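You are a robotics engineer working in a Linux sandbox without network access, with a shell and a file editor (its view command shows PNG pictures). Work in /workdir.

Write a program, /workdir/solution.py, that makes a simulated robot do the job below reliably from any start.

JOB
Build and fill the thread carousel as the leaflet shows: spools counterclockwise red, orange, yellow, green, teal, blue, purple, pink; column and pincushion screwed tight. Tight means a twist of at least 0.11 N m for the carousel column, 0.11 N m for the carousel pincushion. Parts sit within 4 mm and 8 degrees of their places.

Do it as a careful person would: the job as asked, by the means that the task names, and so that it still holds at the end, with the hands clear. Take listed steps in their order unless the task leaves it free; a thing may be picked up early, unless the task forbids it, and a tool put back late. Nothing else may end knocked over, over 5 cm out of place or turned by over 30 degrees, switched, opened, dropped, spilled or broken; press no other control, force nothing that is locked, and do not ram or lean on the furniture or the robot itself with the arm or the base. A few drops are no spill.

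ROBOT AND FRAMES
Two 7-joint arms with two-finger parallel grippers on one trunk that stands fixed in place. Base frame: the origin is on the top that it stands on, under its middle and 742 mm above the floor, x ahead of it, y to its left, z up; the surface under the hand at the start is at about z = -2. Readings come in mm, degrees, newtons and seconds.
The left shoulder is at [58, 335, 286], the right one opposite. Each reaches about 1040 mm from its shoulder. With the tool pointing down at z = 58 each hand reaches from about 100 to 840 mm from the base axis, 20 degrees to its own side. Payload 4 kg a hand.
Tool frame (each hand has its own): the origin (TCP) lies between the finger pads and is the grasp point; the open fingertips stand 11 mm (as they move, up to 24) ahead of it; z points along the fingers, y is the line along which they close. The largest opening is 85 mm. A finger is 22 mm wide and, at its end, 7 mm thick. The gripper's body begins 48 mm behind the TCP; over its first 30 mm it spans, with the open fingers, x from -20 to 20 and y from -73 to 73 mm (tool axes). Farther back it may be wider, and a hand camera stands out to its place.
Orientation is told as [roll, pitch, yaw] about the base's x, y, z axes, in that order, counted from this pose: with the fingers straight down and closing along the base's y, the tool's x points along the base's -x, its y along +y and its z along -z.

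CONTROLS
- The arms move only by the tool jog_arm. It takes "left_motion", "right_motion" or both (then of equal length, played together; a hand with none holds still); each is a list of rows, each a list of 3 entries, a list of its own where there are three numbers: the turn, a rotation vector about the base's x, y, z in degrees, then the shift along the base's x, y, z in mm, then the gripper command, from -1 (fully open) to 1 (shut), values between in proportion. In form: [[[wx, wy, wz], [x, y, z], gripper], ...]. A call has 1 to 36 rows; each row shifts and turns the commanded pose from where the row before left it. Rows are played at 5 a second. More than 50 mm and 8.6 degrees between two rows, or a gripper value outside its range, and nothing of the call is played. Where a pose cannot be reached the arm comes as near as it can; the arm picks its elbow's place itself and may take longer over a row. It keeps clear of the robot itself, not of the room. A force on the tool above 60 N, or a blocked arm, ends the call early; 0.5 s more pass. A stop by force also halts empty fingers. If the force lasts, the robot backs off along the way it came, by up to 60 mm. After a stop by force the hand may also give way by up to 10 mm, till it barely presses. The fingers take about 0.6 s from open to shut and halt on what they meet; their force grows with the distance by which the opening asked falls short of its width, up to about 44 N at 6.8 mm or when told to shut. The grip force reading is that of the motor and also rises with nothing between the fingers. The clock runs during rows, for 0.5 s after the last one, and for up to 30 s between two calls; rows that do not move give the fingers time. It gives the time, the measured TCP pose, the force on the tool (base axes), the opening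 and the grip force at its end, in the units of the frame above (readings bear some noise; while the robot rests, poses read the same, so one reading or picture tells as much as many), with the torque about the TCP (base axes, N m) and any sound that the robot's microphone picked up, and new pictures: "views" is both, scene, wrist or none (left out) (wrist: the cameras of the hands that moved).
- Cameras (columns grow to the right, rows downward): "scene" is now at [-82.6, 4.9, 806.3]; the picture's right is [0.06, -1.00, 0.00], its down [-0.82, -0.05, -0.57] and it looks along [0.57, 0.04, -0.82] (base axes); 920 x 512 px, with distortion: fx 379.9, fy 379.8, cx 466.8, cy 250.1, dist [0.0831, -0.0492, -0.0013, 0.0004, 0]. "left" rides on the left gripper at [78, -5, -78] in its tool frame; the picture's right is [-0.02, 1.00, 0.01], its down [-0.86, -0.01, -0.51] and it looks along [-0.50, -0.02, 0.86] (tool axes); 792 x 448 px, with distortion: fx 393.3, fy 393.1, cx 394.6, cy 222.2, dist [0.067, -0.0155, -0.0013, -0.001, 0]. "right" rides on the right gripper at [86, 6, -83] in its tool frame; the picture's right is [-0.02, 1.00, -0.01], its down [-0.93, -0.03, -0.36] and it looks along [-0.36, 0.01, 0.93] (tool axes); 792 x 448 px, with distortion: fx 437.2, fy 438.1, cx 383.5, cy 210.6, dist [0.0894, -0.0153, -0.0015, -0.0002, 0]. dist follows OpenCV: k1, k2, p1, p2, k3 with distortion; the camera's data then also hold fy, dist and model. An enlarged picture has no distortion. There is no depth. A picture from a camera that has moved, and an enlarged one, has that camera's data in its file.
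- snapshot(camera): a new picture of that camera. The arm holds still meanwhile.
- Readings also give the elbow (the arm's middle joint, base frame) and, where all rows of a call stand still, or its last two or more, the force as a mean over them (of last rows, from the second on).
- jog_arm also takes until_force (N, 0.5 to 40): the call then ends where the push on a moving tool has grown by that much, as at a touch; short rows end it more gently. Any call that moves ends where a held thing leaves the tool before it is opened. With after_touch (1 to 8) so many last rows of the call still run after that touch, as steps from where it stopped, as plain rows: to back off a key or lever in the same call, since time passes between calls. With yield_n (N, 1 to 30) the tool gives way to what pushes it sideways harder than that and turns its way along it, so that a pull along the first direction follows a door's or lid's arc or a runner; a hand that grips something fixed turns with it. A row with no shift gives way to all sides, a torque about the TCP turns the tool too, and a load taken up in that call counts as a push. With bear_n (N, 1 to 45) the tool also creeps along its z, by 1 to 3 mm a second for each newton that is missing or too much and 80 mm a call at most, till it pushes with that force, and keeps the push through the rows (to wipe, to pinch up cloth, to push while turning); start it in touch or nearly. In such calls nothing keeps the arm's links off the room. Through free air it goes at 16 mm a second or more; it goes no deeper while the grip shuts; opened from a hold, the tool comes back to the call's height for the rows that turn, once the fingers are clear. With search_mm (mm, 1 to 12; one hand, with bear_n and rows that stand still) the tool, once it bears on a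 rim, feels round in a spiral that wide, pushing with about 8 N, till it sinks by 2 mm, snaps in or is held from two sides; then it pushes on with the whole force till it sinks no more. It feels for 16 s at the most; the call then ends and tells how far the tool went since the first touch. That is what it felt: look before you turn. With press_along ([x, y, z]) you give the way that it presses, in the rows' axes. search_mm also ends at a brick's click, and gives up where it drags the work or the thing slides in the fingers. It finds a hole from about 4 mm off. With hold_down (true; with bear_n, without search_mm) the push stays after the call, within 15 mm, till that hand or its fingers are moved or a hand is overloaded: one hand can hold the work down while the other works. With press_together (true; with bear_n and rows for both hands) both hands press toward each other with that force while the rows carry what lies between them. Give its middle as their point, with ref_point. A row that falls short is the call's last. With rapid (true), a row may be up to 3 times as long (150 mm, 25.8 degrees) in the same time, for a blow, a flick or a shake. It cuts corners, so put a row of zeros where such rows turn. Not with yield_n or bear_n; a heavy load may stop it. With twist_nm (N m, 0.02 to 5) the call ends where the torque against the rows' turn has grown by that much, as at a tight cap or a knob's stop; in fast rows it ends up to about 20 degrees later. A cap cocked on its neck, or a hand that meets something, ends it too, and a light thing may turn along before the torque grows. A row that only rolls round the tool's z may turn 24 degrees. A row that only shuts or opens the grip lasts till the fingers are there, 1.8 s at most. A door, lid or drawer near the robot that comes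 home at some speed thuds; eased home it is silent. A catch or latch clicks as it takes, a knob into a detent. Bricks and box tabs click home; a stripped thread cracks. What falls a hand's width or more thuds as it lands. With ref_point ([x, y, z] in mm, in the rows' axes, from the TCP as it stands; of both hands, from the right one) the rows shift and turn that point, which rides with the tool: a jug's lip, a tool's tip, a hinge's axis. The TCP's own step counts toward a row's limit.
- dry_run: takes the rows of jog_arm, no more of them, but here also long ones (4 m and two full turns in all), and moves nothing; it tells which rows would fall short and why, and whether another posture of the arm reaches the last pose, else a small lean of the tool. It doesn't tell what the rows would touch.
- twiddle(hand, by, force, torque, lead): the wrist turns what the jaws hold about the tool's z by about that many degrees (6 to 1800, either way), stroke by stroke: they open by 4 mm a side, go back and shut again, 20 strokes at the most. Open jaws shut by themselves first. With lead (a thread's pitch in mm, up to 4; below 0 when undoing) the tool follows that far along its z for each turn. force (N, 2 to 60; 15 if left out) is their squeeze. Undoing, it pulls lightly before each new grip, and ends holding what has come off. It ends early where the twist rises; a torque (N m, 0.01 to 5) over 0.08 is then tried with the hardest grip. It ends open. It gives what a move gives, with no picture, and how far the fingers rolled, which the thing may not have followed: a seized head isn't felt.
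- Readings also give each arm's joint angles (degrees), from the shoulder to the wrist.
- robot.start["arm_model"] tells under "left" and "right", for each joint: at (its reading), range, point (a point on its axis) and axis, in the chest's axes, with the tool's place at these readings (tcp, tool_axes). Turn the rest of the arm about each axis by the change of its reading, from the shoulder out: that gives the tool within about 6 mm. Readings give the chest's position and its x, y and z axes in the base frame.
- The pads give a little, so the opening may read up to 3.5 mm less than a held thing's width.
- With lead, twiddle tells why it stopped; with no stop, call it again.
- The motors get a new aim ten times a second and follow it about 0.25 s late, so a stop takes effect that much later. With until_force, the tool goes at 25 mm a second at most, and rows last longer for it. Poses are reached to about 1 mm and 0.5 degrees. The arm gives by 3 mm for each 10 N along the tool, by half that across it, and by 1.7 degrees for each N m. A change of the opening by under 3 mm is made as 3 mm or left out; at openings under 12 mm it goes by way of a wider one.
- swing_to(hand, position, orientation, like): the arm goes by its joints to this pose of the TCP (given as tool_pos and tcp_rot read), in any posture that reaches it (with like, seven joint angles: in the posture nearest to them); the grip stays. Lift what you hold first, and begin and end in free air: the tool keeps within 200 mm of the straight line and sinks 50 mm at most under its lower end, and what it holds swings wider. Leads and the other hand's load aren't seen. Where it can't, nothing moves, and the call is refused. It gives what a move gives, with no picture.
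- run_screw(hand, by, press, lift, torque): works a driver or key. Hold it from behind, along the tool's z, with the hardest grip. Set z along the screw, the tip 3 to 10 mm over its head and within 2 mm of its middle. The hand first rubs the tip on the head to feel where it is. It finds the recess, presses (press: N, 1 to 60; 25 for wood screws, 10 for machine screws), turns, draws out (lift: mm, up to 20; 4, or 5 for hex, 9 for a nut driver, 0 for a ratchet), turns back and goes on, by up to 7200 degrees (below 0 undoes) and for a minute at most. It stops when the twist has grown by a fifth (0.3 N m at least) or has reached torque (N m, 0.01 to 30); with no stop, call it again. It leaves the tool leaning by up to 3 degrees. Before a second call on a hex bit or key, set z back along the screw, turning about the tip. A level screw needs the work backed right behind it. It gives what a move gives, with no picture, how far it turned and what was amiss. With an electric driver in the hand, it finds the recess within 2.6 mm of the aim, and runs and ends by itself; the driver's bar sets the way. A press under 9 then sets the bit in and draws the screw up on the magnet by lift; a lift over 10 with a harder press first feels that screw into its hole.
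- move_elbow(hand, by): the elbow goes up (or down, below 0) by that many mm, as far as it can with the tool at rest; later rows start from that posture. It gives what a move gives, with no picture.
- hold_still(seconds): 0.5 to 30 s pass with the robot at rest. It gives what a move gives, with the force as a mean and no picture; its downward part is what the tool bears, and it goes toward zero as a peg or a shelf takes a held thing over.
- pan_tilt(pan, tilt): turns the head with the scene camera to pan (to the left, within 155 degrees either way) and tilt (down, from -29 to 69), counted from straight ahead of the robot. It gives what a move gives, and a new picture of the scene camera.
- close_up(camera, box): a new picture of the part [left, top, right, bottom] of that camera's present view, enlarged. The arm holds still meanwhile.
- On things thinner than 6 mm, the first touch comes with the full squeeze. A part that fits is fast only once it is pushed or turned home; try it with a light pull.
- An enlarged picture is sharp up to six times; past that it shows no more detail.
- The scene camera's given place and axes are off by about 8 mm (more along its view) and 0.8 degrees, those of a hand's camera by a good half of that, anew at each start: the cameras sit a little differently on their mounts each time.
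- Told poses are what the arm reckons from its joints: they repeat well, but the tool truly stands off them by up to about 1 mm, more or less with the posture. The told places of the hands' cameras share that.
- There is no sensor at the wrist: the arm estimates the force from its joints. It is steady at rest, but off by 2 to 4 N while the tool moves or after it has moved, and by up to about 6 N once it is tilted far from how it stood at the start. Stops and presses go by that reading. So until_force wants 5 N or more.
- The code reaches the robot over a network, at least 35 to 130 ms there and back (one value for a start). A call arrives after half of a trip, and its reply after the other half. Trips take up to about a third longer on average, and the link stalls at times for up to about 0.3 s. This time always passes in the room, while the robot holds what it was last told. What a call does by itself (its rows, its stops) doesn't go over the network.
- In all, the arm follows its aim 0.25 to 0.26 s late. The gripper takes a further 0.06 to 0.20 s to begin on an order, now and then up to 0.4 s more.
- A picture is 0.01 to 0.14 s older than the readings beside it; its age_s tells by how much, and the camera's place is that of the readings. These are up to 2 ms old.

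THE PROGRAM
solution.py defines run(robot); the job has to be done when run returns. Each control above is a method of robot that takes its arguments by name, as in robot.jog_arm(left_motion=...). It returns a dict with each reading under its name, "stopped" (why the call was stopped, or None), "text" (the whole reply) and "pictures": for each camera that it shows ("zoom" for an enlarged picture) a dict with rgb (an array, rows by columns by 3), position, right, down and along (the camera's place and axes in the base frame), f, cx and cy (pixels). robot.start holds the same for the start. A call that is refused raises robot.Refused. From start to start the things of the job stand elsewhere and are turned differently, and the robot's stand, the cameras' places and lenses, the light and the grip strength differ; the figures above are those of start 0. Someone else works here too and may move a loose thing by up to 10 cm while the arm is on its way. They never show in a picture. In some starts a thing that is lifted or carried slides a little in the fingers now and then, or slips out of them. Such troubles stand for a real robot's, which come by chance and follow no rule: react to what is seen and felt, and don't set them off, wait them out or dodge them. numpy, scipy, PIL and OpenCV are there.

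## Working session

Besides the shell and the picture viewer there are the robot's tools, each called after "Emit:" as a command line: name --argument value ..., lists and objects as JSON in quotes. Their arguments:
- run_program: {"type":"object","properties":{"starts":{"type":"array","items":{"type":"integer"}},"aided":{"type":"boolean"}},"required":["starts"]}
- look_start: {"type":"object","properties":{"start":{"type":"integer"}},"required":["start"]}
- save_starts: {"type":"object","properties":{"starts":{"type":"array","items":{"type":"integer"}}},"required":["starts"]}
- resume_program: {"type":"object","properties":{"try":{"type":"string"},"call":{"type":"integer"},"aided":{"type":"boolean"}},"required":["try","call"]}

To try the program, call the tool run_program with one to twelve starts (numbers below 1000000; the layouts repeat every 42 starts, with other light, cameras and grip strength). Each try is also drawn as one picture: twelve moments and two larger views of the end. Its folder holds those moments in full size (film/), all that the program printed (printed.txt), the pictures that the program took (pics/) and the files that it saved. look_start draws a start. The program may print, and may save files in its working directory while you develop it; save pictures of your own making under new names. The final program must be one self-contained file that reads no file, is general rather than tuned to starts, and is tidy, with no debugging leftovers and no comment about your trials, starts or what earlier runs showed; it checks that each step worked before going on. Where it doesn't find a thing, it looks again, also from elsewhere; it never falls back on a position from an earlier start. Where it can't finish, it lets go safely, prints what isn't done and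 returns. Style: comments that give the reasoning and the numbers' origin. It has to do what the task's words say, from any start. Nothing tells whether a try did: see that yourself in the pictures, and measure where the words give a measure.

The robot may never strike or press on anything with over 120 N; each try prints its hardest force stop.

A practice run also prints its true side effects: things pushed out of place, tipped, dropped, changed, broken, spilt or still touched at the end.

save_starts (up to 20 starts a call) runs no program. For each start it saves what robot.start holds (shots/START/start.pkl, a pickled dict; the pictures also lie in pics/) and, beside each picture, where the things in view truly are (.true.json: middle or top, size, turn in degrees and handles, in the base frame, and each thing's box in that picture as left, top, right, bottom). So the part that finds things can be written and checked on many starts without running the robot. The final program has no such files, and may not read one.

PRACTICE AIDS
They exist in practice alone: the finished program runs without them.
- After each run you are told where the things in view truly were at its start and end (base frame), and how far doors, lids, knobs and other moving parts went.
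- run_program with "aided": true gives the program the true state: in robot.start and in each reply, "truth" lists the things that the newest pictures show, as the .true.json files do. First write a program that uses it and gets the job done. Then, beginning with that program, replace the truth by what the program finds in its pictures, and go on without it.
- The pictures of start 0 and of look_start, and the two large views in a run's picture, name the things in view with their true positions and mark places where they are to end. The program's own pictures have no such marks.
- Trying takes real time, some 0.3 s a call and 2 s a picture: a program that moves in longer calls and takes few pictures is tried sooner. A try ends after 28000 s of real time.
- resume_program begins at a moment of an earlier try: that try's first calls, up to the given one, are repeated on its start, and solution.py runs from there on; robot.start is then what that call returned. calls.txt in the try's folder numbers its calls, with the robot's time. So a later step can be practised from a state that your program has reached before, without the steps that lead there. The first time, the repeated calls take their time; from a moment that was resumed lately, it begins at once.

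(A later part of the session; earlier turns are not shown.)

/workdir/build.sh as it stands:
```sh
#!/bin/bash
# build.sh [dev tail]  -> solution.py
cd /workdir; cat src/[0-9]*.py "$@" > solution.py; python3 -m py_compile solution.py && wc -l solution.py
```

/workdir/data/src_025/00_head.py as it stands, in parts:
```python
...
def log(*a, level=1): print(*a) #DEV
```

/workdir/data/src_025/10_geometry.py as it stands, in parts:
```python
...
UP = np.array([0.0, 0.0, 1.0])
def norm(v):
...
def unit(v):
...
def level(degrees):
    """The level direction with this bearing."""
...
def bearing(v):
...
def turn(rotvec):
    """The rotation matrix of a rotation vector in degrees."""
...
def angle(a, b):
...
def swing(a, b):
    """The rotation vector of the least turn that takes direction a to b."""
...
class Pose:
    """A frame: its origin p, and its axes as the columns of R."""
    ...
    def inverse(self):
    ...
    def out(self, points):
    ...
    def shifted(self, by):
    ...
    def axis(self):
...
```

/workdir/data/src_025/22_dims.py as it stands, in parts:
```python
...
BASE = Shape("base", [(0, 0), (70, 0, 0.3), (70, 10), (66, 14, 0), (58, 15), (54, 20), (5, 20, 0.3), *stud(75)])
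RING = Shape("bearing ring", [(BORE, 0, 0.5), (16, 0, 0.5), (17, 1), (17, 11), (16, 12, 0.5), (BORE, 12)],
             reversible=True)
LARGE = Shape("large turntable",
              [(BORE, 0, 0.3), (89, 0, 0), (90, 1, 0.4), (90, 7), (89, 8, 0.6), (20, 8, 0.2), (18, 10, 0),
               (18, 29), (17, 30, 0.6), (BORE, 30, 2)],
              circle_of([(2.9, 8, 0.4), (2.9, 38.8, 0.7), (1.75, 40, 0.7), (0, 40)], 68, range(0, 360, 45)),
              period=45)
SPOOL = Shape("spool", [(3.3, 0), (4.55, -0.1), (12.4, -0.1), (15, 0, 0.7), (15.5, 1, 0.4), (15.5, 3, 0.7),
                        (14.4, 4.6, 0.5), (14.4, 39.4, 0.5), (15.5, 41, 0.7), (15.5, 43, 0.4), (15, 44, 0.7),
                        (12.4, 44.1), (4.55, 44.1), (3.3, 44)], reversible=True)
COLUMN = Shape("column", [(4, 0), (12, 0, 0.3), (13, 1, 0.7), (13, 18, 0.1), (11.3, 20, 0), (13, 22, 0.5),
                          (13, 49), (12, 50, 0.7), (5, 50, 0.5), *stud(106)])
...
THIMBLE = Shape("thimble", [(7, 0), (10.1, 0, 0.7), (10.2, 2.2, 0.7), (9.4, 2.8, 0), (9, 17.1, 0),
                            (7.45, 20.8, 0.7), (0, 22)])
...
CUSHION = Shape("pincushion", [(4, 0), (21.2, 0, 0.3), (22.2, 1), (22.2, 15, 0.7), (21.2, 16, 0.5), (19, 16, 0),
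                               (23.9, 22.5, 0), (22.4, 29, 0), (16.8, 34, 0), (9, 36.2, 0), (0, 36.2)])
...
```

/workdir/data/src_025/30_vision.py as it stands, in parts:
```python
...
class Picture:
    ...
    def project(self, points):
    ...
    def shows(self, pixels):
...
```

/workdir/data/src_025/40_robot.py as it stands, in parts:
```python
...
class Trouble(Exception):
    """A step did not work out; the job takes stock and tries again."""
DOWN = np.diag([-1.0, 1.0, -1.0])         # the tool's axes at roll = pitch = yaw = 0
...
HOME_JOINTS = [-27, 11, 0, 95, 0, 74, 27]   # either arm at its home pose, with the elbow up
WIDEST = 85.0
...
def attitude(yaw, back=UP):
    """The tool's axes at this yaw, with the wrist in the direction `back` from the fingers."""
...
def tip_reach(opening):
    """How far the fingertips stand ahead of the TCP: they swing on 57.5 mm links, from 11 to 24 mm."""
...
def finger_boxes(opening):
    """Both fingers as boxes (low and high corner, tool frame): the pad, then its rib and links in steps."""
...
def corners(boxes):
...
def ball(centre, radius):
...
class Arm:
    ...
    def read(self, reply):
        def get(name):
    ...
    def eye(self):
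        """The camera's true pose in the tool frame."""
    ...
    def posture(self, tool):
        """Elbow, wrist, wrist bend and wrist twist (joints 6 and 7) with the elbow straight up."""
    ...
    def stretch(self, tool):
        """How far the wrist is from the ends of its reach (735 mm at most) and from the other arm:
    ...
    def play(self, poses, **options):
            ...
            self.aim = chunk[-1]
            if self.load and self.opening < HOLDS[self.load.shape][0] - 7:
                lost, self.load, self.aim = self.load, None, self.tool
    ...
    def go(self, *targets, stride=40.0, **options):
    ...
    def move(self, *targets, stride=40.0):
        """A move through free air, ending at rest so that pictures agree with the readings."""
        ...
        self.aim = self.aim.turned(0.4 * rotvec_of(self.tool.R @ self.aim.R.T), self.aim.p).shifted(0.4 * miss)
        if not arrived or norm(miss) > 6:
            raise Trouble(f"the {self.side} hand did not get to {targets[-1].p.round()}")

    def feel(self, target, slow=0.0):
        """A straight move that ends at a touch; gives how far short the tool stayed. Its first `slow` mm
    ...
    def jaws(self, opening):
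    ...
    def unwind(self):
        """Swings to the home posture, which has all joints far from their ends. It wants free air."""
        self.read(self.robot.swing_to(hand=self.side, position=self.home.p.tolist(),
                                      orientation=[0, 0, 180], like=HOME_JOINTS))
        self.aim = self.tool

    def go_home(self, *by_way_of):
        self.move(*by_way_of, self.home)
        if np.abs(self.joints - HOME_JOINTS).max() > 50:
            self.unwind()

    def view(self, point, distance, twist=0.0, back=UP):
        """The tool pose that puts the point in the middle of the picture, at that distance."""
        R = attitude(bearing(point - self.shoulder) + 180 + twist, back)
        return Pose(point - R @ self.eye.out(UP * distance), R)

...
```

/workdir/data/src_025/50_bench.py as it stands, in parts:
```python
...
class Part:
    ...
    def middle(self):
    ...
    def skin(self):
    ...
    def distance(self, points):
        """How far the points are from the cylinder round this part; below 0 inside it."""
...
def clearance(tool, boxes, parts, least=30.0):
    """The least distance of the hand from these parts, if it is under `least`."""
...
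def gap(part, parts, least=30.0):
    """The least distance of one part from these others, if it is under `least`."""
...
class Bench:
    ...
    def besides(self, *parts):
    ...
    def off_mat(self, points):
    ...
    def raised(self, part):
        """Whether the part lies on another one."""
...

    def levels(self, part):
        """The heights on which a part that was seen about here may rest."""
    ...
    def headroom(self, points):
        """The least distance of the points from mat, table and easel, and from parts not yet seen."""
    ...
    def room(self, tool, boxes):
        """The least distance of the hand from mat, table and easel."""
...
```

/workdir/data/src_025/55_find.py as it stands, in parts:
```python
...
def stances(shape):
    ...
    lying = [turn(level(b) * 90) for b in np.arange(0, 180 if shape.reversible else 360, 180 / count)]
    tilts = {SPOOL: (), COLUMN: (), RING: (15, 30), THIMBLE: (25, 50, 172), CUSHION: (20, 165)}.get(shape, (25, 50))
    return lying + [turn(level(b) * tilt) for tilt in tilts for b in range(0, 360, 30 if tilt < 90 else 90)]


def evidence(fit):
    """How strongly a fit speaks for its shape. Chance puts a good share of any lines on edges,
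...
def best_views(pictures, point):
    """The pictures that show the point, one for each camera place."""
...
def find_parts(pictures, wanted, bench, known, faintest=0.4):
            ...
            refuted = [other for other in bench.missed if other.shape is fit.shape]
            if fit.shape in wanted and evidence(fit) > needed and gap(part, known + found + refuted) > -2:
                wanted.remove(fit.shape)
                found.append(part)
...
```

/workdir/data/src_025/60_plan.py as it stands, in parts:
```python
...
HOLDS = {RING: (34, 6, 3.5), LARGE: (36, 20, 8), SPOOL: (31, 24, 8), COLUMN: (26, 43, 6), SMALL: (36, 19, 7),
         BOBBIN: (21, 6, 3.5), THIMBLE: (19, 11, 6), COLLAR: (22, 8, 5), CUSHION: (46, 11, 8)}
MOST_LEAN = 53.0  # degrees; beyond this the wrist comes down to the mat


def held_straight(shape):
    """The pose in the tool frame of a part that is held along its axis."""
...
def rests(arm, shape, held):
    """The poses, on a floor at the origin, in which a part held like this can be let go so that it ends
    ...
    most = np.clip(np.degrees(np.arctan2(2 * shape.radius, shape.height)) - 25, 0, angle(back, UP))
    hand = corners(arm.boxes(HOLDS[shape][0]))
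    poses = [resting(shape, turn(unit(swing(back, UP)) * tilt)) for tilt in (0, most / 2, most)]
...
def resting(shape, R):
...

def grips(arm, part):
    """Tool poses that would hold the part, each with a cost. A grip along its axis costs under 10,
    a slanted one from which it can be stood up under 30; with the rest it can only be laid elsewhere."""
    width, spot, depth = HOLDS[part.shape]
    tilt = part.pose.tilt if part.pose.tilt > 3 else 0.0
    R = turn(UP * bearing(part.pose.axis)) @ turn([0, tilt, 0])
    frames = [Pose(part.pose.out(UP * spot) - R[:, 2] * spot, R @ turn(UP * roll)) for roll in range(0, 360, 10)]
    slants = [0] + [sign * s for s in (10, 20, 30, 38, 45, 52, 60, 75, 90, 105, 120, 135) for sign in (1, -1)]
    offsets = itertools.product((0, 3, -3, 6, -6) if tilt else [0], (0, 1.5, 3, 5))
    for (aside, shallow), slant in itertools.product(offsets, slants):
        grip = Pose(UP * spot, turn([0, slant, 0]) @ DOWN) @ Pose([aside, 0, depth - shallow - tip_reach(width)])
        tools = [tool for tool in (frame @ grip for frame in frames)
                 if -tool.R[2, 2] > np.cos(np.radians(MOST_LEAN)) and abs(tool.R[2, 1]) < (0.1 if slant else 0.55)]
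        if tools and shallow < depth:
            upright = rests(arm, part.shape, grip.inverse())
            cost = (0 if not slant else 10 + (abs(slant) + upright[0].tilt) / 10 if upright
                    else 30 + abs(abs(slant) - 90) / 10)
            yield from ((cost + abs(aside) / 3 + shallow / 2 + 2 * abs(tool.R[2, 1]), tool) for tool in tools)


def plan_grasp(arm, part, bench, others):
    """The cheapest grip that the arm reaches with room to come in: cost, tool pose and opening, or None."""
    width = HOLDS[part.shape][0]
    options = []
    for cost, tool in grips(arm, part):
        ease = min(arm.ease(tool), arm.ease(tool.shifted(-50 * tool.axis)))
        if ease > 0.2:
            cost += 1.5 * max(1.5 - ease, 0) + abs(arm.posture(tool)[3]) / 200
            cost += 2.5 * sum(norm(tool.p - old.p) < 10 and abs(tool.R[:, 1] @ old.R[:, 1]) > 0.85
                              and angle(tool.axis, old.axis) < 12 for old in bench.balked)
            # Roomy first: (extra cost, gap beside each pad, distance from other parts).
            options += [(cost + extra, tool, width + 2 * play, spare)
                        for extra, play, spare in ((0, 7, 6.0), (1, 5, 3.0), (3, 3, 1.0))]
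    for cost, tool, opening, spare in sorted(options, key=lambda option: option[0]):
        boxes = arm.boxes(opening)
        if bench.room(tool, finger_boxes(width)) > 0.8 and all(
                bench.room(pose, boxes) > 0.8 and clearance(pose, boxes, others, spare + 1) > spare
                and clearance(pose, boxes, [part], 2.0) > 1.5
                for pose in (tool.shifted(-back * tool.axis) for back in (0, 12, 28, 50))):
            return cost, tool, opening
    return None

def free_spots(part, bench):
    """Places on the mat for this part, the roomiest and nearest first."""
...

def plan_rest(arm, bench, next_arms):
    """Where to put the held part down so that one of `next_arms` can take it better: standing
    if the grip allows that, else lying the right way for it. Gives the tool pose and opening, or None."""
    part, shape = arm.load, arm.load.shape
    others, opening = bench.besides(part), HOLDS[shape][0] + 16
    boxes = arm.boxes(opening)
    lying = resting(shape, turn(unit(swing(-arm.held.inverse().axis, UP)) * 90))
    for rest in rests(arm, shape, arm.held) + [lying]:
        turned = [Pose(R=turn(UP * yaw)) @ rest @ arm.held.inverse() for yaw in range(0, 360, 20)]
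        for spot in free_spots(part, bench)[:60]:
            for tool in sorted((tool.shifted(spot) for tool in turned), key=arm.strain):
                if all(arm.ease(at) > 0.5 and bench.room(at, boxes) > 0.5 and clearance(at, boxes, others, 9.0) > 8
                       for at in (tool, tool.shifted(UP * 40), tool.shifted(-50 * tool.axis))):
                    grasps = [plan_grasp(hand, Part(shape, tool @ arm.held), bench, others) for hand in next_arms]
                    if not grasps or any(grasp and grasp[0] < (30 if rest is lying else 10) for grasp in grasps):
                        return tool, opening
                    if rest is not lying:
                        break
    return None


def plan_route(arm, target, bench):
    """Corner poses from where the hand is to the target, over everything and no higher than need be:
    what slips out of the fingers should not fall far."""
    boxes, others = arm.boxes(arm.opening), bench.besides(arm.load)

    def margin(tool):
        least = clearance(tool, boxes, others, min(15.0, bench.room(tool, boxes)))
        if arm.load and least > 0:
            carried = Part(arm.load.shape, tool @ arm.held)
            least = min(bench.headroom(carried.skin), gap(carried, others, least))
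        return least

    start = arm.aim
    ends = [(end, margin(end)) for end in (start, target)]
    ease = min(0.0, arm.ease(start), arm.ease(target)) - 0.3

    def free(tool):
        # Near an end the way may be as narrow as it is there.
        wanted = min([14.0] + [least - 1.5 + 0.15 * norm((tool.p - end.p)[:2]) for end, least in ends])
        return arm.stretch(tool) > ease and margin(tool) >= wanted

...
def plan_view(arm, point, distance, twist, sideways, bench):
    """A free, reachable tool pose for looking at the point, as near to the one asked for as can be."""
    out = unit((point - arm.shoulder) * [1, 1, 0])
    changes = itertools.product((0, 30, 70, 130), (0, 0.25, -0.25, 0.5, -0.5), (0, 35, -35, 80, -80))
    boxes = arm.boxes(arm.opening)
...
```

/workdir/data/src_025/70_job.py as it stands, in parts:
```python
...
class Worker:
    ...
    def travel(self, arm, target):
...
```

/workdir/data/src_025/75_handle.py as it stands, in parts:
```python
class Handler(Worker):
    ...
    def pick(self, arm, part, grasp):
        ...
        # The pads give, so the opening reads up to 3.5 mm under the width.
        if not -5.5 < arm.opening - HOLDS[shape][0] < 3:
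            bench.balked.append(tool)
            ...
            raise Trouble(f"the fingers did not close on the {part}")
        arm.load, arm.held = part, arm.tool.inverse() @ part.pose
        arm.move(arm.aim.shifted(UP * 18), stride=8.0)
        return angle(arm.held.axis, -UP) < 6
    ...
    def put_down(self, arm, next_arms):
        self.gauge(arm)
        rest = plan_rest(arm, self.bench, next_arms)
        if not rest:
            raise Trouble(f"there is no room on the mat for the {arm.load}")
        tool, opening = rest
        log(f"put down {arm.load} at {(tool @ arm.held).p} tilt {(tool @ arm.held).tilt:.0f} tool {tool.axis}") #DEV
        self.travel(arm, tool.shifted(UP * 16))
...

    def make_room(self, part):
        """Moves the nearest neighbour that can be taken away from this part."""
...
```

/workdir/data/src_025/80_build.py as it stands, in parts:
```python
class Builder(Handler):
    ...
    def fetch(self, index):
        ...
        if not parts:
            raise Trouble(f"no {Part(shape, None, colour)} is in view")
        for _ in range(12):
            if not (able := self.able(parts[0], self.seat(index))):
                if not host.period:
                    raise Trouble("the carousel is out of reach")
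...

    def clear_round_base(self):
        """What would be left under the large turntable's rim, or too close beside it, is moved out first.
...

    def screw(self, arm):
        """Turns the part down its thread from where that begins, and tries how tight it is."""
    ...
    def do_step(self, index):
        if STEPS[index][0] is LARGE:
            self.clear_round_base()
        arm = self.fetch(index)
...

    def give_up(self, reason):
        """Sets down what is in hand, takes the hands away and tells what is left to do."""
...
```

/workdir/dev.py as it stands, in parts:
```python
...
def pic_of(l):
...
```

View /workdir/pics/m.png

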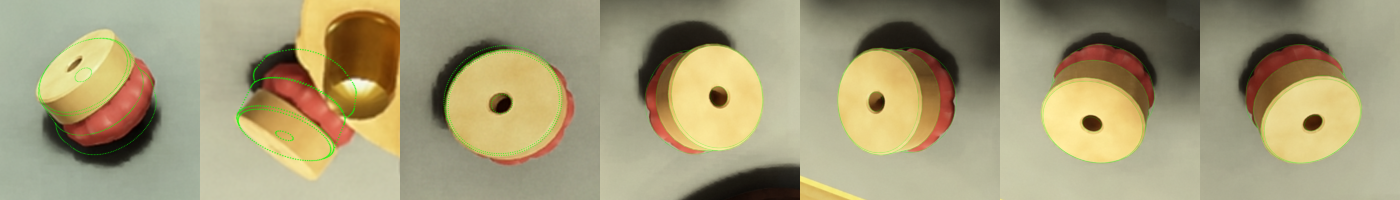

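```bash
cd /workdir && cat > e9.py <<'E'
from ed import *
# stances
rep('55','''    tilts = {SPOOL: (), COLUMN: (), RING: (15, 30), THIMBLE: (25, 50, 172), CUSHION: (20, 165)}.get(shape, (25, 50))
    return lying + [turn(level(b) * tilt) for tilt in tilts for b in range(0, 360, 30 if tilt < 90 else 90)]
''','''    tilts = {COLUMN: (), RING: (15, 30), THIMBLE: (25, 50, 180), CUSHION: (20, 140, 180)}.get(shape, (25, 50))
    return lying + [turn(level(b) * tilt) for tilt in tilts for b in range(0, 360 if tilt < 180 else 1, 30)]
''')
# span and end grips
rep('60','''def held_straight(shape):''','''def span(shape, held):
    """The width between the pads of a part that has this pose in the tool frame."""
    return shape.height if abs(held.axis[1]) > 0.9 else HOLDS[shape][0]


def held_straight(shape):''',
'''    hand = corners(arm.boxes(HOLDS[shape][0]))''','''    hand = corners(arm.boxes(span(shape, held)))''')
between('60','def grips(','def free_spots','''def grips(arm, part):
    """Tool poses that would hold the part, each with a cost. A grip along its axis costs under 10,
    a slanted one from which it can be stood up under 30; with the rest it can only be laid elsewhere."""
    shape = part.shape
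    _, spot, depth = HOLDS[shape]
    tilt = part.pose.tilt if part.pose.tilt > 3 else 0.0
    R = turn(UP * bearing(part.pose.axis)) @ turn([0, tilt, 0])
    frames = [Pose(part.pose.out(UP * spot) - R[:, 2] * spot, R @ turn(UP * roll)) for roll in range(0, 360, 10)]
    slants = [0] + [sign * s for s in (10, 20, 30, 38, 45, 52, 60, 75, 90, 105, 120, 135) for sign in (1, -1)]
    holds = [(slant, Pose(UP * spot, turn([0, slant, 0]) @ DOWN)) for slant in slants]
    if shape.height < WIDEST - 20:  # a part that has rolled up against something is still free at its ends
        holds += [(150, Pose(shape.middle, turn([side, 0, 0]))) for side in (90, -90)]
    offsets = itertools.product((0, 3, -3, 6, -6) if tilt else [0], (0, 1.5, 3, 5))
    for (aside, shallow), (slant, hold) in itertools.product(offsets, holds):
        grip = hold @ Pose([aside, 0, depth - shallow - tip_reach(span(shape, hold.inverse()))])
        tools = [tool for tool in (frame @ grip for frame in frames)
                 if -tool.R[2, 2] > np.cos(np.radians(MOST_LEAN)) and abs(tool.R[2, 1]) < (0.1 if slant else 0.55)]
        if tools and shallow < depth:
            upright = abs(slant) < 150 and rests(arm, shape, grip.inverse())
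            cost = (0 if not slant else 10 + (abs(slant) + upright[0].tilt) / 10 if upright
                    else 30 + abs(abs(slant) - 90) / 10)
            yield from ((cost + abs(aside) / 3 + shallow / 2 + 2 * abs(tool.R[2, 1]), tool) for tool in tools)


def plan_grasp(arm, part, bench, others):
    """The cheapest grip that the arm reaches with room to come in: cost, tool pose and opening, or None."""
    options = []
    for cost, tool in grips(arm, part):
        ease = min(arm.ease(tool), arm.ease(tool.shifted(-50 * tool.axis)))
        if ease > 0.2:
            cost += 1.5 * max(1.5 - ease, 0) + abs(arm.posture(tool)[3]) / 200
            cost += 2.5 * sum(norm(tool.p - old.p) < 10 and abs(tool.R[:, 1] @ old.R[:, 1]) > 0.85
                              and angle(tool.axis, old.axis) < 12 for old in bench.balked)
            # Roomy first: (extra cost, gap beside each pad, distance from other parts).
            options += [(cost + extra, tool, play, spare)
                        for extra, play, spare in ((0, 7, 6.0), (1, 5, 3.0), (3, 3, 1.0))]
    for cost, tool, play, spare in sorted(options, key=lambda option: option[0]):
        width = span(part.shape, tool.inverse() @ part.pose)
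        boxes = arm.boxes(width + 2 * play)
        if bench.room(tool, finger_boxes(width)) > 0.8 and all(
                bench.room(pose, boxes) > 0.8 and clearance(pose, boxes, others, spare + 1) > spare
                and clearance(pose, boxes, [part], 2.0) > 1.5
                for pose in (tool.shifted(-back * tool.axis) for back in (0, 12, 28, 50))):
            return cost, tool, width + 2 * play
    return None


''')
rep('40','self.opening < HOLDS[self.load.shape][0] - 7','self.opening < span(self.load.shape, self.held) - 7')
rep('75','''        if not -5.5 < arm.opening - HOLDS[shape][0] < 3:''','''        held = arm.tool.inverse() @ part.pose
        if not -5.5 < arm.opening - span(shape, held) < 3:''',
'arm.load, arm.held = part, arm.tool.inverse() @ part.pose\n        arm.move','arm.load, arm.held = part, held\n        arm.move')
E
python3 e9.py; cat > t36.py <<'E'
__name__='x';exec(open('t34.py').read())
for s in sys.argv[1:]:
    F=sorted(glob.glob(f'runs/025_start{s}/state_*.pkl'),key=lambda f:int(f.split('_')[-1][:-4]))
    j=st(F[-1]);b=j.bench;shape,colour,_,_=STEPS[j.steps_done]
    for part in [p for p in b.loose if (p.shape,p.colour)==(shape,colour)]:
        print(s,F[-1][-8:],part,part.middle,'r',norm((part.middle-b.built[0].pose.p)[:2]).round(),'tilt',part.pose.tilt.round(),'low',(part.lowest-b.mat.pose.p[2]).round(1))
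        for a in j.arms:
            t=time.time();g=plan_grasp(a,part,b,b.besides(part));print('   ',a.side,g and (round(g[0],1),g[1].axis,g[2]),'%.1fs'%(time.time()-t))
E
OMP_NUM_THREADS=1 timeout 500 python3 t36.py 42 44 45 46 53 56 57 60
```

```text
42 1184.pkl bobbin [365.01 -90.25  55.99] r 82.0 tilt 0.0 low 41.3
    left None 5.5s
    right None 5.0s
44 1156.pkl column [448.02 -59.19  21.59] r 128.0 tilt 89.0 low -1.1
    left None 0.7s
    right None 1.3s
45 _725.pkl orange spool [529.87 194.61  21.  ] r 117.0 tilt 90.0 low -0.7
    left (np.float64(36.3), array([-0.07, -0.33, -0.94]), np.float64(58.1)) 0.6s
    right (np.float64(38.6), array([-0.,  0., -1.]), np.float64(58.1)) 0.8s
46 _855.pkl bobbin [350.99 223.37   9.95] r 189.0 tilt 0.0 low 0.0
    left (np.float64(12.2), array([-0.17,  0.05, -0.98]), 35) 0.2s
    right (np.float64(0.0), array([ 0.,  0., -1.]), 35) 0.2s
46 _855.pkl bobbin [438.61 106.32 157.09] r 45.0 tilt 1.0 low 147.0
    left (np.float64(0.0), array([ 0.,  0., -1.]), 35) 0.2s
    right (np.float64(0.0), array([ 0.,  0., -1.]), 35) 0.2s
46 _855.pkl bobbin [482.36 109.88 131.15] r 56.0 tilt 0.0 low 121.2
    left (np.float64(12.9), array([-0.09, -0.15, -0.98]), 31) 0.8s
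    right (np.float64(14.1), array([-0.09, -0.15, -0.98]), 31) 1.0s
56 _823.pkl orange spool [436.97 181.35  18.76] r 117.0 tilt 90.0 low -0.9
    left (np.float64(38.3), array([ 0.31, -0.39, -0.87]), np.float64(54.1)) 1.5s
    right (np.float64(40.7), array([ 0.21, -0.27, -0.94]), np.float64(54.1)) 1.6s
57 _842.pkl thimble [334.94 352.48  12.07] r 315.0 tilt 90.0 low -0.1
    left (np.float64(32.2), array([-0.18, -0.18, -0.97]), 33) 0.4s
    right (np.float64(23.5), array([ 0.35,  0.35, -0.87]), 33) 0.5s
57 _842.pkl thimble [ 642.53 -345.41    2.37] r 450.0 tilt 82.0 low -11.1
    left None 0.4s
    right None 0.4s
60 _773.pkl yellow spool [298.15 -42.96   7.98] r 139.0 tilt 89.0 low -10.6
    left (np.float64(39.9), array([-0.  , -0.01, -1.  ]), np.float64(54.1)) 0.6s
    right (np.float64(40.6), array([-0.  , -0.01, -1.  ]), np.float64(54.1)) 0.6s
```

```bash
cd /workdir && grep -E "survey|DROP|TROUBLE" runs/025_start57/log.txt | cut -c1-260 | tail -22; cat > t37.py <<'E'
exec(open('dev.py').read())
r=[r for r in recs('025_start57') if r['tag']=='survey'][-1]
b=bench_of(r);P=[pic_of(l) for l in r['pics']][1:];ims=[]
for p in b.loose:
    if p.shape is THIMBLE: print(p.middle,b.off_mat(p.middle),p.pose.axis);ims+=views(best_views(P,p.middle),p.shape,p.pose,200,3)
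sheet(ims,6)
E
python3 t37.py
```

```text
[108 241s] DROP 1 large turntable row 12 of 16 at [  1.2 -36.2  93.9]
[109 244s] TROUBLE the large turntable was dropped
[144 298s] survey 19 / 19 14 green spool [643. 159.   6.] t90 e1.7; thimble [275. 363.   2.] t88 e0.7 margin (8, 'orange')
[266 546s] TROUBLE the green spool slipped out of the fingers
[300 599s] survey 15 / 15 14 thimble [275. 362.   2.] t87 e0.8 margin (8, 'purple')
[387 766s] DROP 9 pink spool row 4 of 8 at [  2.  101.6  74.4]
[388 768s] TROUBLE the pink spool was dropped
[422 821s] survey 11 / 11 14 thimble [275. 362.   2.] t88 e0.8 margin (97, 'pink')
[449 885s] DROP 10 column row 8 of 17 at [  91.6 -179.7  106.3]
[450 888s] TROUBLE the column was dropped
[483 940s] survey 10 / 10 14 thimble [275. 362.   2.] t88 e0.8; bobbin [ 524. -147.    8.] t0 e0.7 margin 0
[600 1266s] DROP 15 thimble row 10 of 22 at [   8.1 -125.4  182.3]
[601 1270s] TROUBLE the thimble was dropped
[635 1324s] survey 5 / 5 14 thimble [459. -93.  11.] t88 e0.8; thimble [275. 362.   2.] t88 e0.8 margin 0
[677 1410s] DROP 16 thimble row 28 of 34 at [-16.2  -2.4 197.4]
[678 1417s] TROUBLE the thimble was dropped
[711 1471s] survey 4 / 4 14 thimble [275. 362.   2.] t88 e0.8; thimble [703. 369.   2.] t90 e0.4 margin 0
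[716 1508s] TROUBLE the thimble is not where it was
[743 1546s] survey 4 / 4 14 thimble [275. 362.   2.] t87 e0.8; thimble [ 644. -345.    3.] t75 e0.5 margin 0
[777 1645s] TROUBLE the right hand cannot look at [335. 353.  13.]
[823 1749s] survey 4 / 4 22 thimble [337. 356.  12.] t89 e0.8; thimble [ 643. -345.    2.] t82 e0.3 margin 0
[842 1823s] TROUBLE the right hand cannot look at [335. 352.  12.]
[337.11 355.61  11.6 ] -27.259332861072437 [-0.69 -0.72  0.03]
[ 642.53 -345.41    2.37] -9.273381622263145 [-0.99 -0.06  0.13]
```

View /workdir/pics/m.png

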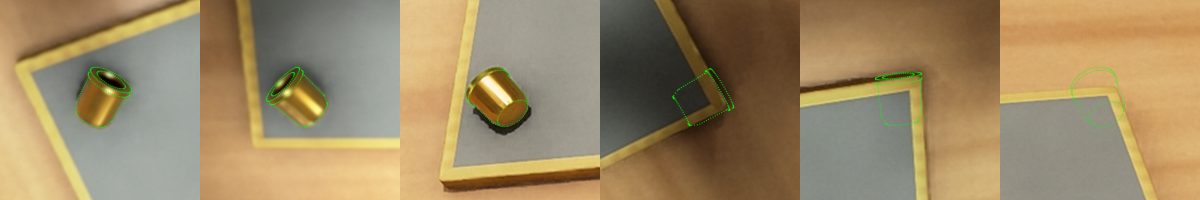

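```bash
cd /workdir && cat > t37.py <<'E'
exec(open('dev.py').read())
r=[r for r in recs('025_start57') if r['tag']=='survey'][-1]
b=bench_of(r);P=[pic_of(l) for l in r['pics']][1:];ims=[];c=b.built[0]
print(c.pose.p)
for i,p in enumerate(P):
    if p.shows(p.project(ball(c.middle,90))).mean()>.45: ims.append(label(crop(p,p.rgb,BASE,c.pose,240,1.6),f'{i} {(p.eye.p-c.pose.p).round()}'))
sheet(ims,6)
E
python3 t37.py
```

```text
[434.49  54.06   2.46]
```

View /workdir/pics/m.png

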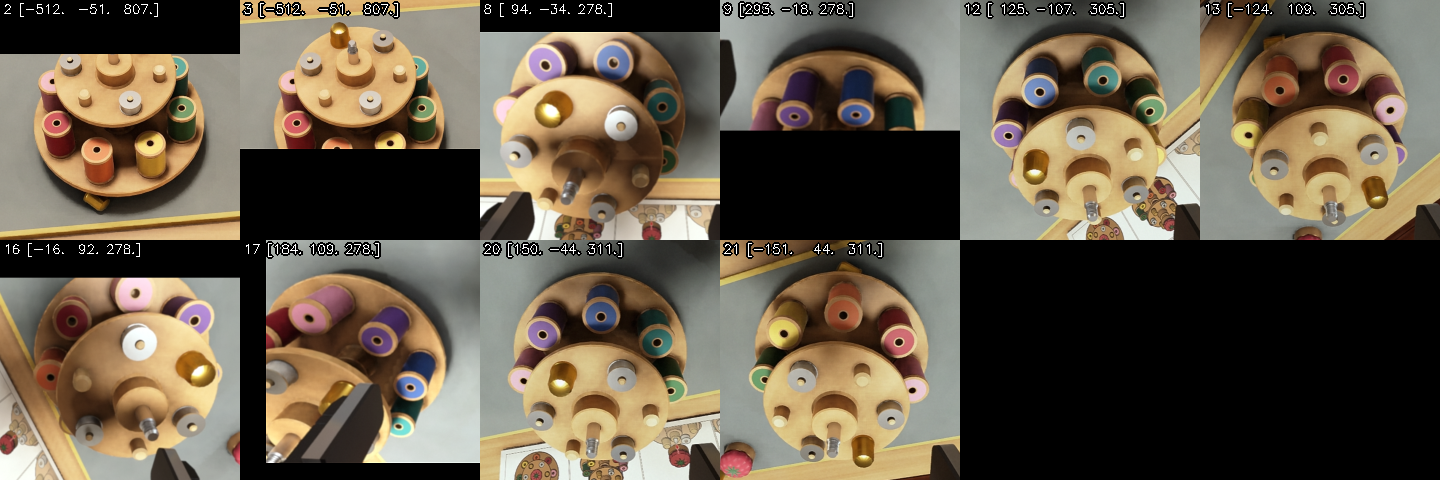

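```bash
cd /workdir && cat > e10.py <<'E'
from ed import *
rep('50','''    def levels(self, part):''','''    def sunk(self, part):
        """Whether the part would be inside the mat, as when the mat's corner is taken for it."""
        return ((self.off_mat(part.skin) < -4) & (part.skin[:, 2] < self.mat.pose.p[2] - 5)).any()

    def levels(self, part):''')
rep('55','''            if fit.shape in wanted and evidence(fit) > needed and gap(part, known + found + refuted) > -2:
''','''            if (fit.shape in wanted and evidence(fit) > needed
                    and gap(part, known + found + refuted) > -2 and not bench.sunk(part)):
''')
rep('60','def grips(arm, part):','def grips(arm, part, most_lean):',
'''                 if -tool.R[2, 2] > np.cos(np.radians(MOST_LEAN))''','''                 if -tool.R[2, 2] > np.cos(np.radians(most_lean))''',
'in grips(arm, part):','in grips(arm, part, MOST_LEAN + 25 * bench.raised(part)):')
between('60','def plan_rest(','def plan_route','''def plan_rest(arm, bench, next_arms):
    """Where to put the held part down so that one of `next_arms` can take it better: standing if the grip
    allows that, else lying the right way for it, else just as it hangs. Gives the tool pose and opening."""
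    part, shape = arm.load, arm.load.shape
    others, opening = bench.besides(part), span(shape, arm.held) + 16
    boxes = arm.boxes(opening)
    righting = swing(-arm.held.inverse().axis, UP)
    lying, hanging = resting(shape, turn(unit(righting) * 90)), resting(shape, turn(righting))
    hanging = hanging.shifted(UP * max(tip_reach(0) + 1 - (hanging @ arm.held.inverse()).p[2], 0))
    for rest in rests(arm, shape, arm.held) + [lying, hanging]:
        turned = [Pose(R=turn(UP * yaw)) @ rest @ arm.held.inverse() for yaw in range(0, 360, 20)]
        for spot in free_spots(part, bench)[:60]:
            for tool in sorted((tool.shifted(spot) for tool in turned), key=arm.strain):
                if all(arm.ease(at) > 0.5 and bench.room(at, boxes) > 0.5 and clearance(at, boxes, others, 9.0) > 8
                       for at in (tool, tool.shifted(UP * 40), tool.shifted(-50 * tool.axis))):
                    grasps = (plan_grasp(hand, Part(shape, tool @ arm.held), bench, others) for hand in next_arms)
                    if rest is hanging or any(grasp and grasp[0] < (30 if rest is lying else 10) for grasp in grasps):
                        return tool, opening
                    if rest is not lying:
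                        break
    raise Trouble(f"there is no room on the mat for the {part}")


def plan_shove(arm, bench, way):
    """The tool pose in which both fingertips touch the large turntable's rim, to slide the carousel
    in this direction, or None. One tip would glance off a rim that spins, and a higher push would tip it."""
    large = next(part for part in bench.built if part.shape is LARGE)
    there = Part(LARGE, large.pose.shifted(way * SHOVE))
    if bench.off_mat(there.middle) > -BASE.radius or bench.headroom(there.skin) < 15:
        return None
    touch = large.pose.p + UP * 4 - way * np.sqrt(LARGE.radius ** 2 - (SHOVE_OPENING / 2) ** 2)
    boxes, tools = arm.boxes(SHOVE_OPENING), []
    for lean, side in itertools.product((0.25, 0.5, 0.8), (1, -1)):
        R = attitude(bearing(-side * way), unit(UP - lean * way))
        tool = Pose(touch - R @ [11 * side, 0, tip_reach(SHOVE_OPENING)], R)
        if clearance(tool.shifted(-5 * way), boxes, bench.built) > 3 and all(
                arm.ease(at) > 0.3 and clearance(at, boxes, bench.loose, bench.room(at, boxes)) > 1
                for at in (tool.shifted(way * s) for s in np.linspace(-10, SHOVE, 5))):
            tools.append(tool)
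    return max(tools, key=arm.ease, default=None)


''')
rep('60','''MOST_LEAN = 53.0  # degrees; beyond this the wrist comes down to the mat
''','''MOST_LEAN = 53.0                   # degrees; beyond this the hand comes down to the mat
SHOVE, SHOVE_OPENING = 42.0, 50.0  # mm: brings a part out from under the rim, and lets the fingers pass it
''',
'''    ease = min(0.0, arm.ease(start), arm.ease(target)) - 0.3
''','''    ease = min(0.0, arm.ease(start), arm.ease(target)) - 0.3
    bend = min(22.0, arm.posture(start)[2] - 3, arm.posture(target)[2] - 3)  # a straight wrist may flip over
''',
'''        return arm.stretch(tool) > ease and margin(tool) >= wanted''','''        return arm.stretch(tool) > ease and arm.posture(tool)[2] > bend and margin(tool) >= wanted''',
'(0, 0.25, -0.25, 0.5, -0.5), (0, 35','(0, 0.25, -0.25, 0.5, -0.5, 1), (0, 35')
rep('40','''        """Swings to the home posture, which has all joints far from their ends. It wants free air."""
        self.read(self.robot.swing_to(hand=self.side, position=self.home.p.tolist(),
                                      orientation=[0, 0, 180], like=HOME_JOINTS))
        self.aim = self.tool
''','''        """Swings to the home posture, which has all joints far from their ends. It wants free air."""
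        if self.joints[5] < 0:
            # A wrist that is bent the wrong way swings back only where it is almost straight.
            straight = Pose(self.shoulder + [580, 0, 90], attitude(180, [-0.77, 0, 0.64]))
            self.swing_to(straight, self.joints.tolist())
            self.swing_to(straight, HOME_JOINTS)
        self.swing_to(self.home, HOME_JOINTS)

    def swing_to(self, tool, like):
        orientation = Rotation.from_matrix(tool.R @ DOWN).as_euler("xyz", degrees=True).tolist()
        self.read(self.robot.swing_to(hand=self.side, position=tool.p.tolist(), orientation=orientation, like=like))
        log("SWING", self.tool.p, self.joints) #DEV
        self.aim = self.tool
''',
'''        if not arrived or norm(miss) > 6:
            raise''','''        if not arrived or norm(miss) > 6:
            raise''')
rep('75','''        rest = plan_rest(arm, self.bench, next_arms)
        if not rest:
            raise Trouble(f"there is no room on the mat for the {arm.load}")
        tool, opening = rest
''','''        tool, opening = plan_rest(arm, self.bench, next_arms)
''')
between('75','    def make_room(',None,'''    def clear_round(self, centre):
        """What would be left under the large turntable's rim, or too close beside it, is moved out first.
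        Beside the finished carousel it is the hand's body that needs the room, no longer just a finger."""
        for part in list(self.bench.loose):
            apart = norm((part.middle - centre)[:2]) - LARGE.radius
            needed = max(part.shape.radius + 6, 32 if part.shape in (SPOOL, COLUMN) else 50)
            if apart < needed and part.shape is not LARGE and not self.set_aside(part):
                self.make_room(part)
                self.set_aside(part)

    def make_room(self, part):
        """Moves what keeps the hands from this part: a loose neighbour, or else the carousel."""
        bench = self.bench
        if any(plan_grasp(arm, part, bench, bench.built) for arm in self.arms):
            neighbours = sorted(set(bench.loose) - {part}, key=lambda other: part.distance(other.skin).min())
            if any(self.set_aside(other) for other in neighbours[:3]):
                return
        elif self.deck.shape.period and not bench.raised(part) and gap(part, bench.built, 90.0) < 90:
            for aside, arm in itertools.product((0, 30, -30, 60, -60, 90, -90), self.arms):
                way = level(bearing(self.deck.middle - part.middle) + aside)
                if tool := plan_shove(arm, bench, way):
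                    return self.shove(arm, tool, way)
        raise Trouble(f"the {part} is hemmed in")

    def shove(self, arm, tool, way):
        """Slides the carousel along the mat, once nothing is in its way."""
        there = self.deck.middle + way * SHOVE
        for part in list(self.bench.loose):
            if (part.middle - self.deck.middle) @ way > SHOVE / 2 and norm((part.skin - there)[:, :2]).min() < 130:
                if not self.set_aside(part):
                    raise Trouble(f"the {part} is in the carousel's way")
                return
        arm.jaws(SHOVE_OPENING)
        self.travel(arm, tool.shifted(UP * 30 - way * 10))
        arm.feel(tool.shifted(-way * 10))
        # The carousel weighs about 10 N; three times that means that it has met something.
        arm.go(tool.shifted(way * SHOVE), stride=6.0, until_force=30)
        moved = way * max((arm.tool.p - tool.p) @ way, 0)
        log(f"SHOVE {moved} F {arm.force}") #DEV
        for part in self.bench.built:
            part.pose = part.pose.shifted(moved)
        arm.move(arm.aim.shifted(UP * 10 - way * 12), stride=8.0)
        self.sight([self.look(arm, ball(self.deck.middle, self.deck.shape.reach + 20), 250)], 25)
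''')
between('80','    def clear_round_base(','    def screw(','')
rep('80','self.clear_round_base()','self.clear_round(self.seat(index).p)',
'''            raise Trouble(f"no {Part(shape, None, colour)} is in view")
''','''            raise Trouble(f"no {Part(shape, None, colour)} is in view")
        # One that has fallen onto the carousel would be in the way of its fellows.
        parts = list(filter(self.bench.raised, parts)) or parts
''')
E
python3 e10.py; cat >> t36.py <<'E'
        if part.shape is COLUMN:
            for aside in (0,30,-30,60,-60):
                way=level(bearing(j.deck.middle-part.middle)+aside);print(aside,[(t:=plan_shove(a,b,way)) and t.axis for a in j.arms])
a=j.arms[1];straight = Pose(a.shoulder + [580, 0, 90], attitude(180, [-0.77, 0, 0.64]));print(a.posture(straight),straight.p)
try: print(plan_view(a,np.array([335,353,13.]),190,-30,-.3,b).axis)
except Trouble as e: print(e)
E
OMP_NUM_THREADS=1 timeout 500 python3 t36.py 42 44 57
```

```text
42 1184.pkl bobbin [365.01 -90.25  55.99] r 82.0 tilt 0.0 low 41.3
    left None 6.6s
    right None 5.6s
44 1156.pkl column [448.02 -59.19  21.59] r 128.0 tilt 89.0 low -1.1
    left None 0.8s
    right None 1.4s
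0 [array([ 0.26,  0.36, -0.89]), array([ 0.37,  0.51, -0.78])]
30 [array([ 0.03,  0.24, -0.97]), array([ 0.07,  0.62, -0.78])]
-30 [array([ 0.57,  0.25, -0.78]), array([ 0.57,  0.25, -0.78])]
60 [array([-0.1 ,  0.22, -0.97]), array([-0.25,  0.57, -0.78])]
-60 [array([ 0.62, -0.07, -0.78]), array([ 0.24, -0.03, -0.97])]
57 _842.pkl thimble [334.94 352.48  12.07] r 315.0 tilt 90.0 low -0.1
    left (np.float64(32.2), array([-0.18, -0.18, -0.97]), 33) 0.4s
    right (np.float64(23.5), array([ 0.35,  0.35, -0.87]), 33) 0.5s
57 _842.pkl thimble [ 642.53 -345.41    2.37] r 450.0 tilt 82.0 low -11.1
    left None 0.3s
    right None 0.4s
(array([ 118.9 , -333.9 ,  703.04]), array([ 405.1 , -333.9 ,  573.85]), np.float64(15.438206517470588), np.float64(-7.016709298534876e-15)) [ 643.5 -333.9  375.7]
[-0.17  0.32 -0.93]
```

```bash
cd /workdir && cat > t38.py <<'E'
__name__='x';exec(open('t34.py').read())
j=st('runs/025_start42/state_1184.pkl');b=j.bench
part=[p for p in b.loose if b.raised(p)][0];c=b.built[0].pose.p;print(c)
for k in range(8):
    for p in [part]+b.built[2:11]: p.pose=p.pose.turned(UP*45,c)
    print(bearing(part.middle-c).round(),[(g:=plan_grasp(a,part,b,b.besides(part))) and (round(g[0],1),g[1].axis) for a in j.arms])
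E
OMP_NUM_THREADS=1 timeout 500 python3 t38.py; cat t23.py; cat t24.py; ls data/surveys | wc -l
```

```text
[406.84 -19.58   8.72]
-76.0 [None, None]
-31.0 [None, None]
14.0 [None, None]
59.0 [None, None]
104.0 [None, None]
149.0 [None, None]
-166.0 [None, None]
-121.0 [None, None]
# rerun find_parts on recorded surveys, compare with truth / the recorded state
exec(open('dev.py').read())
import os,multiprocessing as mp
cv2.setNumThreads(1);DEBUG=os.environ.get("DBG")
def one(f):
    r=pickle.load(open(f,'rb'));b=bench_of(r);P=[pic_of(l) for l in r['pics'][1:]]
    t=time.time()
    wanted=[s[0] for s in STEPS[len(b.built)-1:] if not s[0].period]
    discs=[p for p in b.loose if p.shape.period];old=b.loose
    found=find_parts(P,wanted,b,b.built+discs)
    out=[]
    for p in found:
        key=p.shape.name.split()[-1]
        dt=min([norm(np.array(x['centre'])-p.middle) for x in r['truth'] if key in x['name']],default=99)
        do=min([norm(q.middle-p.middle) for q in old if q.shape is p.shape],default=99)
        out.append((p.shape.name,p.middle,p.pose.tilt,evidence(p.fit),p.fit.score,dt,do,len(best_views(P,p.middle))))
    return os.path.basename(f)[:-4],len(wanted),out,time.time()-t
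if __name__=='__main__':
    fs=sorted(sum([glob.glob(f'data/surveys/{a}.pkl') for a in sys.argv[2:]],[]))
    res=[]
    with mp.Pool(2) as pool:
        for name,n,out,t in pool.imap(one,fs):
            res.append((name,n,out))
            odd=[f'{o[0][:5]}{o[1].round()} t{o[2]:.0f} e{o[3]:.2f} dt{o[5]:.0f} do{o[6]:.0f} v{o[7]}' for o in out if o[3]<.6 or o[6]>3]
            if odd or len(out)!=n: print(name,len(out),'/',n,f'{t:.0f}s',*odd,flush=True)
    pickle.dump(res,open(f'data/{sys.argv[1]}.pkl','wb'))
    for s in SHAPES:
        e=[o[3] for _,_,out in res for o in out if o[0]==s]
        if e: print(s,len(e),np.percentile(e,[0,5,25,50]))
exec(open('dev.py').read())
import re
for d in sorted(sum([glob.glob(f'runs/{a}*') for a in sys.argv[1:]],[])):
    L=[l for l in open(d+'/log.txt') if 'slipped' in l]
    if not L: continue
    R=recs(d[5:])
    for l in L:
        n=int(l[1:].split()[0])
        pk=[r for r in R if r['n']<n and r['tag'].startswith('pick')][-1]
        sv=[r for r in R if r['n']>n and r['tag']=='survey']
        b0=bench_of(pk);c=b0.built[0].pose.p
        new=[p for p in bench_of(sv[0]).loose if min(norm(p.middle-q.middle) for q in b0.loose)>4] if sv else []
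        print(d[5:],n,n-pk['n'],pk['tag'][5:],'from',(pk['fit'][1]-c).round(),'to',[(str(p),(p.middle-c).round().tolist(),round(p.pose.tilt)) for p in new])
51
```

```bash
cd /workdir && python3 - <<'E'
from ed import *
rep('60','def grips(arm, part, most_lean):','def grips(arm, part):','np.radians(most_lean)','np.radians(MOST_LEAN)','in grips(arm, part, MOST_LEAN + 25 * bench.raised(part)):','in grips(arm, part):')
rep('75','def clear_round(self, centre):','def clear_round_base(self):','norm((part.middle - centre)[:2])','norm((part.middle - self.deck.middle)[:2])')
rep('80','self.clear_round(self.seat(index).p)','self.clear_round_base()')
E
cat t22.py; export OMP_NUM_THREADS=1 OPENBLAS_NUM_THREADS=1; python3 t22.py 025 | tail -2; ls data/surveys | grep -c ^025; timeout 200 python3 t24.py 020 023 025 | cut -c1-200; ls data/surveys | grep 025_start5[03]
```

```text
# collect distinct surveys into data/surveys/*.pkl
exec(open('dev.py').read())
import os
os.makedirs('data/surveys',exist_ok=True)
for d in sorted(sum([glob.glob(f'runs/{a}*') for a in sys.argv[1:]],[])):
    seen=set()
    for r in recs(d[5:]):
        if r['tag']=='survey':
            b=bench_of(r);key=(len(b.built),len(b.loose))
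            if key in seen: continue
            seen.add(key);pickle.dump(r,open(f'data/surveys/{d[5:]}_{r["n"]}.pkl','wb'))
46
020_start4 507 4 thimble from [ 102. -405.    0.] to [('thimble', [254.0, 313.0, 5.0], 45)]
023_start11 256 4 purple spool from [ 24. 294.  -1.] to [('pink spool', [27.0, 107.0, 13.0], 90)]
023_start12 306 4 teal spool from [127. 369.  -1.] to [('teal spool', [27.0, 156.0, 15.0], 90)]
023_start15 475 4 thimble from [-52. 190.   0.] to [('thimble', [-105.0, 52.0, 9.0], 90)]
023_start19 400 4 bobbin from [ 175. -245.   -0.] to [('bobbin', [142.0, -194.0, 5.0], 0)]
023_start3 82 4 bearing ring from [  62. -334.    0.] to []
025_start47 190 3 large turntable from [-136. -234.    1.] to []
025_start57 266 4 green spool from [123. 248.  -1.] to [('green spool', [112.0, 243.0, 21.0], 0)]
025_start60 405 5 thimble from [  8. 184.  -1.] to [('thimble', [60.0, 170.0, 10.0], 0)]
025_start50_213.pkl
025_start50_277.pkl
025_start50_415.pkl
025_start50_558.pkl
025_start50_63.pkl
025_start50_682.pkl
025_start50_814.pkl
025_start50_875.pkl
025_start53_272.pkl
025_start53_407.pkl
025_start53_63.pkl
```

```bash
cd /workdir && export OMP_NUM_THREADS=1 OPENBLAS_NUM_THREADS=1; timeout 570 python3 t23.py r5 '025_start5[037]*' '023_start1*' | cut -c1-220; grep -E "survey|DROP|TROUBLE" runs/025_start53/log.txt | tail -8 | cut -c1-250
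```

```text
023_start15_275 12 / 12 14s thimb[275. 362.   2.] t89 e0.84 dt161 do160 v2
023_start15_505 4 / 4 6s thimb[275. 362.   2.] t89 e0.84 dt263 do263 v2
023_start15_58 18 / 18 37s thimb[275. 363.   1.] t88 e0.79 dt161 do430 v2 thimb[383. 244.  13.] t0 e1.23 dt1 do347 v3
023_start18_473 4 / 4 5s thimb[675.  10.   5.] t179 e1.08 dt1 do255 v2
023_start18_571 3 / 3 5s thimb[676.  10.   5.] t178 e1.04 dt1 do283 v2
023_start18_58 18 / 18 24s thimb[626.   2.  15.] t0 e1.13 dt0 do210 v3
025_start50_875 1 / 1 5s pincu[446. 150.  30.] t140 e2.32 dt99 do6 v3
025_start53_272 14 / 14 96s spool[493.  75.  75.] t32 e2.36 dt0 do121 v3
025_start53_407 14 / 14 93s spool[493.  75.  75.] t32 e2.35 dt1 do121 v3
025_start57_711 4 / 4 20s thimb[703. 369.   2.] t90 e0.41 dt399 do0 v1
bearing ring 11 [1.14 1.25 1.52 1.64]
spool 155 [1.43 1.58 1.96 2.12]
column 25 [1.93 1.97 2.1  2.17]
bobbin 81 [0.61 0.74 0.87 1.01]
thimble 94 [0.41 0.77 1.13 1.34]
collar 34 [0.91 0.98 1.15 1.24]
pincushion 35 [1.11 1.24 1.53 1.67]
[200 376s] DROP 5 green spool row 10 of 15 at [-16.7  28.4 106.7]
[201 380s] TROUBLE the green spool was dropped
[272 581s] survey 15 / 15 30 collar [ 688. -163.    3.] t31 e0.9; green spool [ 661. -307.    6.] t89 e0.4 margin (0, 'green')
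[276 620s] TROUBLE the green spool is not where it was
[339 801s] survey 15 / 15 30 collar [ 688. -163.    3.] t31 e1.0; green spool [630. 410.   7.] t88 e0.3 margin (0, 'green')
[344 844s] TROUBLE the green spool is not where it was
[407 1022s] survey 14 / 15 30 collar [ 688. -163.    3.] t31 e0.9 margin (13, 'pink')
[407 1022s] TROUBLE no green spool is in view
```

```bash
cd /workdir && python3 - <<'E'
from ed import *
between('80','    def give_up(',None,'''    def empty_hand(self):
        for arm in self.arms:
            if arm.load:
                self.put_down(arm, self.arms)

    def give_up(self, reason):
        """Sets down what is in hand, takes the hands away and tells what is left to do."""
        for action in (self.back_off, self.empty_hand, self.park):
            try:
                action()
            except (Trouble, self.robot.Refused) as trouble:
                print(f"While clearing the hands: {trouble}.")
        left = [str(Part(shape, None, colour)) for shape, colour, _, _ in STEPS[self.steps_done:]]
        print(f"Stopped because {reason}. Not yet on the carousel: {', '.join(left)}.")
''')
E
cat > tail_x.py <<'E'
def run(robot):
    global PX
    cv2.setNumThreads(1)
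    PX=Proxy(robot);job=Builder(PX)
    try:
        job.get_ready();job.survey();job.park()
        for arm in job.arms:
          try:
            straight = Pose(arm.shoulder + [580, 0, 90], attitude(180, [-0.77, 0, 0.64]))
            arm.swing_to(straight,HOME_JOINTS);arm.swing_to(straight,[-10,11,-20,95,-170,-15,-160]);log('flipped',arm.joints,level=0)
            arm.go(arm.home);log('home',arm.joints,arm.tool.p,level=0)
            arm.unwind();log('unwound',arm.joints,level=0)
          except robot.Refused as e: log('refused',e,level=0)
        job.do_step(0);job.do_step(1)
        way=level(-90*np.sign(job.deck.middle[1]));p0=job.deck.middle
        for k in range(6):
            for arm in job.arms:
                if tool:=plan_shove(arm,job.bench,way): job.shove(arm,tool,way);break
            log('deck',job.deck.middle-p0,level=0)
            if norm(job.deck.middle-p0)>70: break
        job.park()
    except BaseException: log(traceback.format_exc()[-700:],level=0)
E
./build.sh devlib.py tail_x.py
```

```text
2015 solution.py
```

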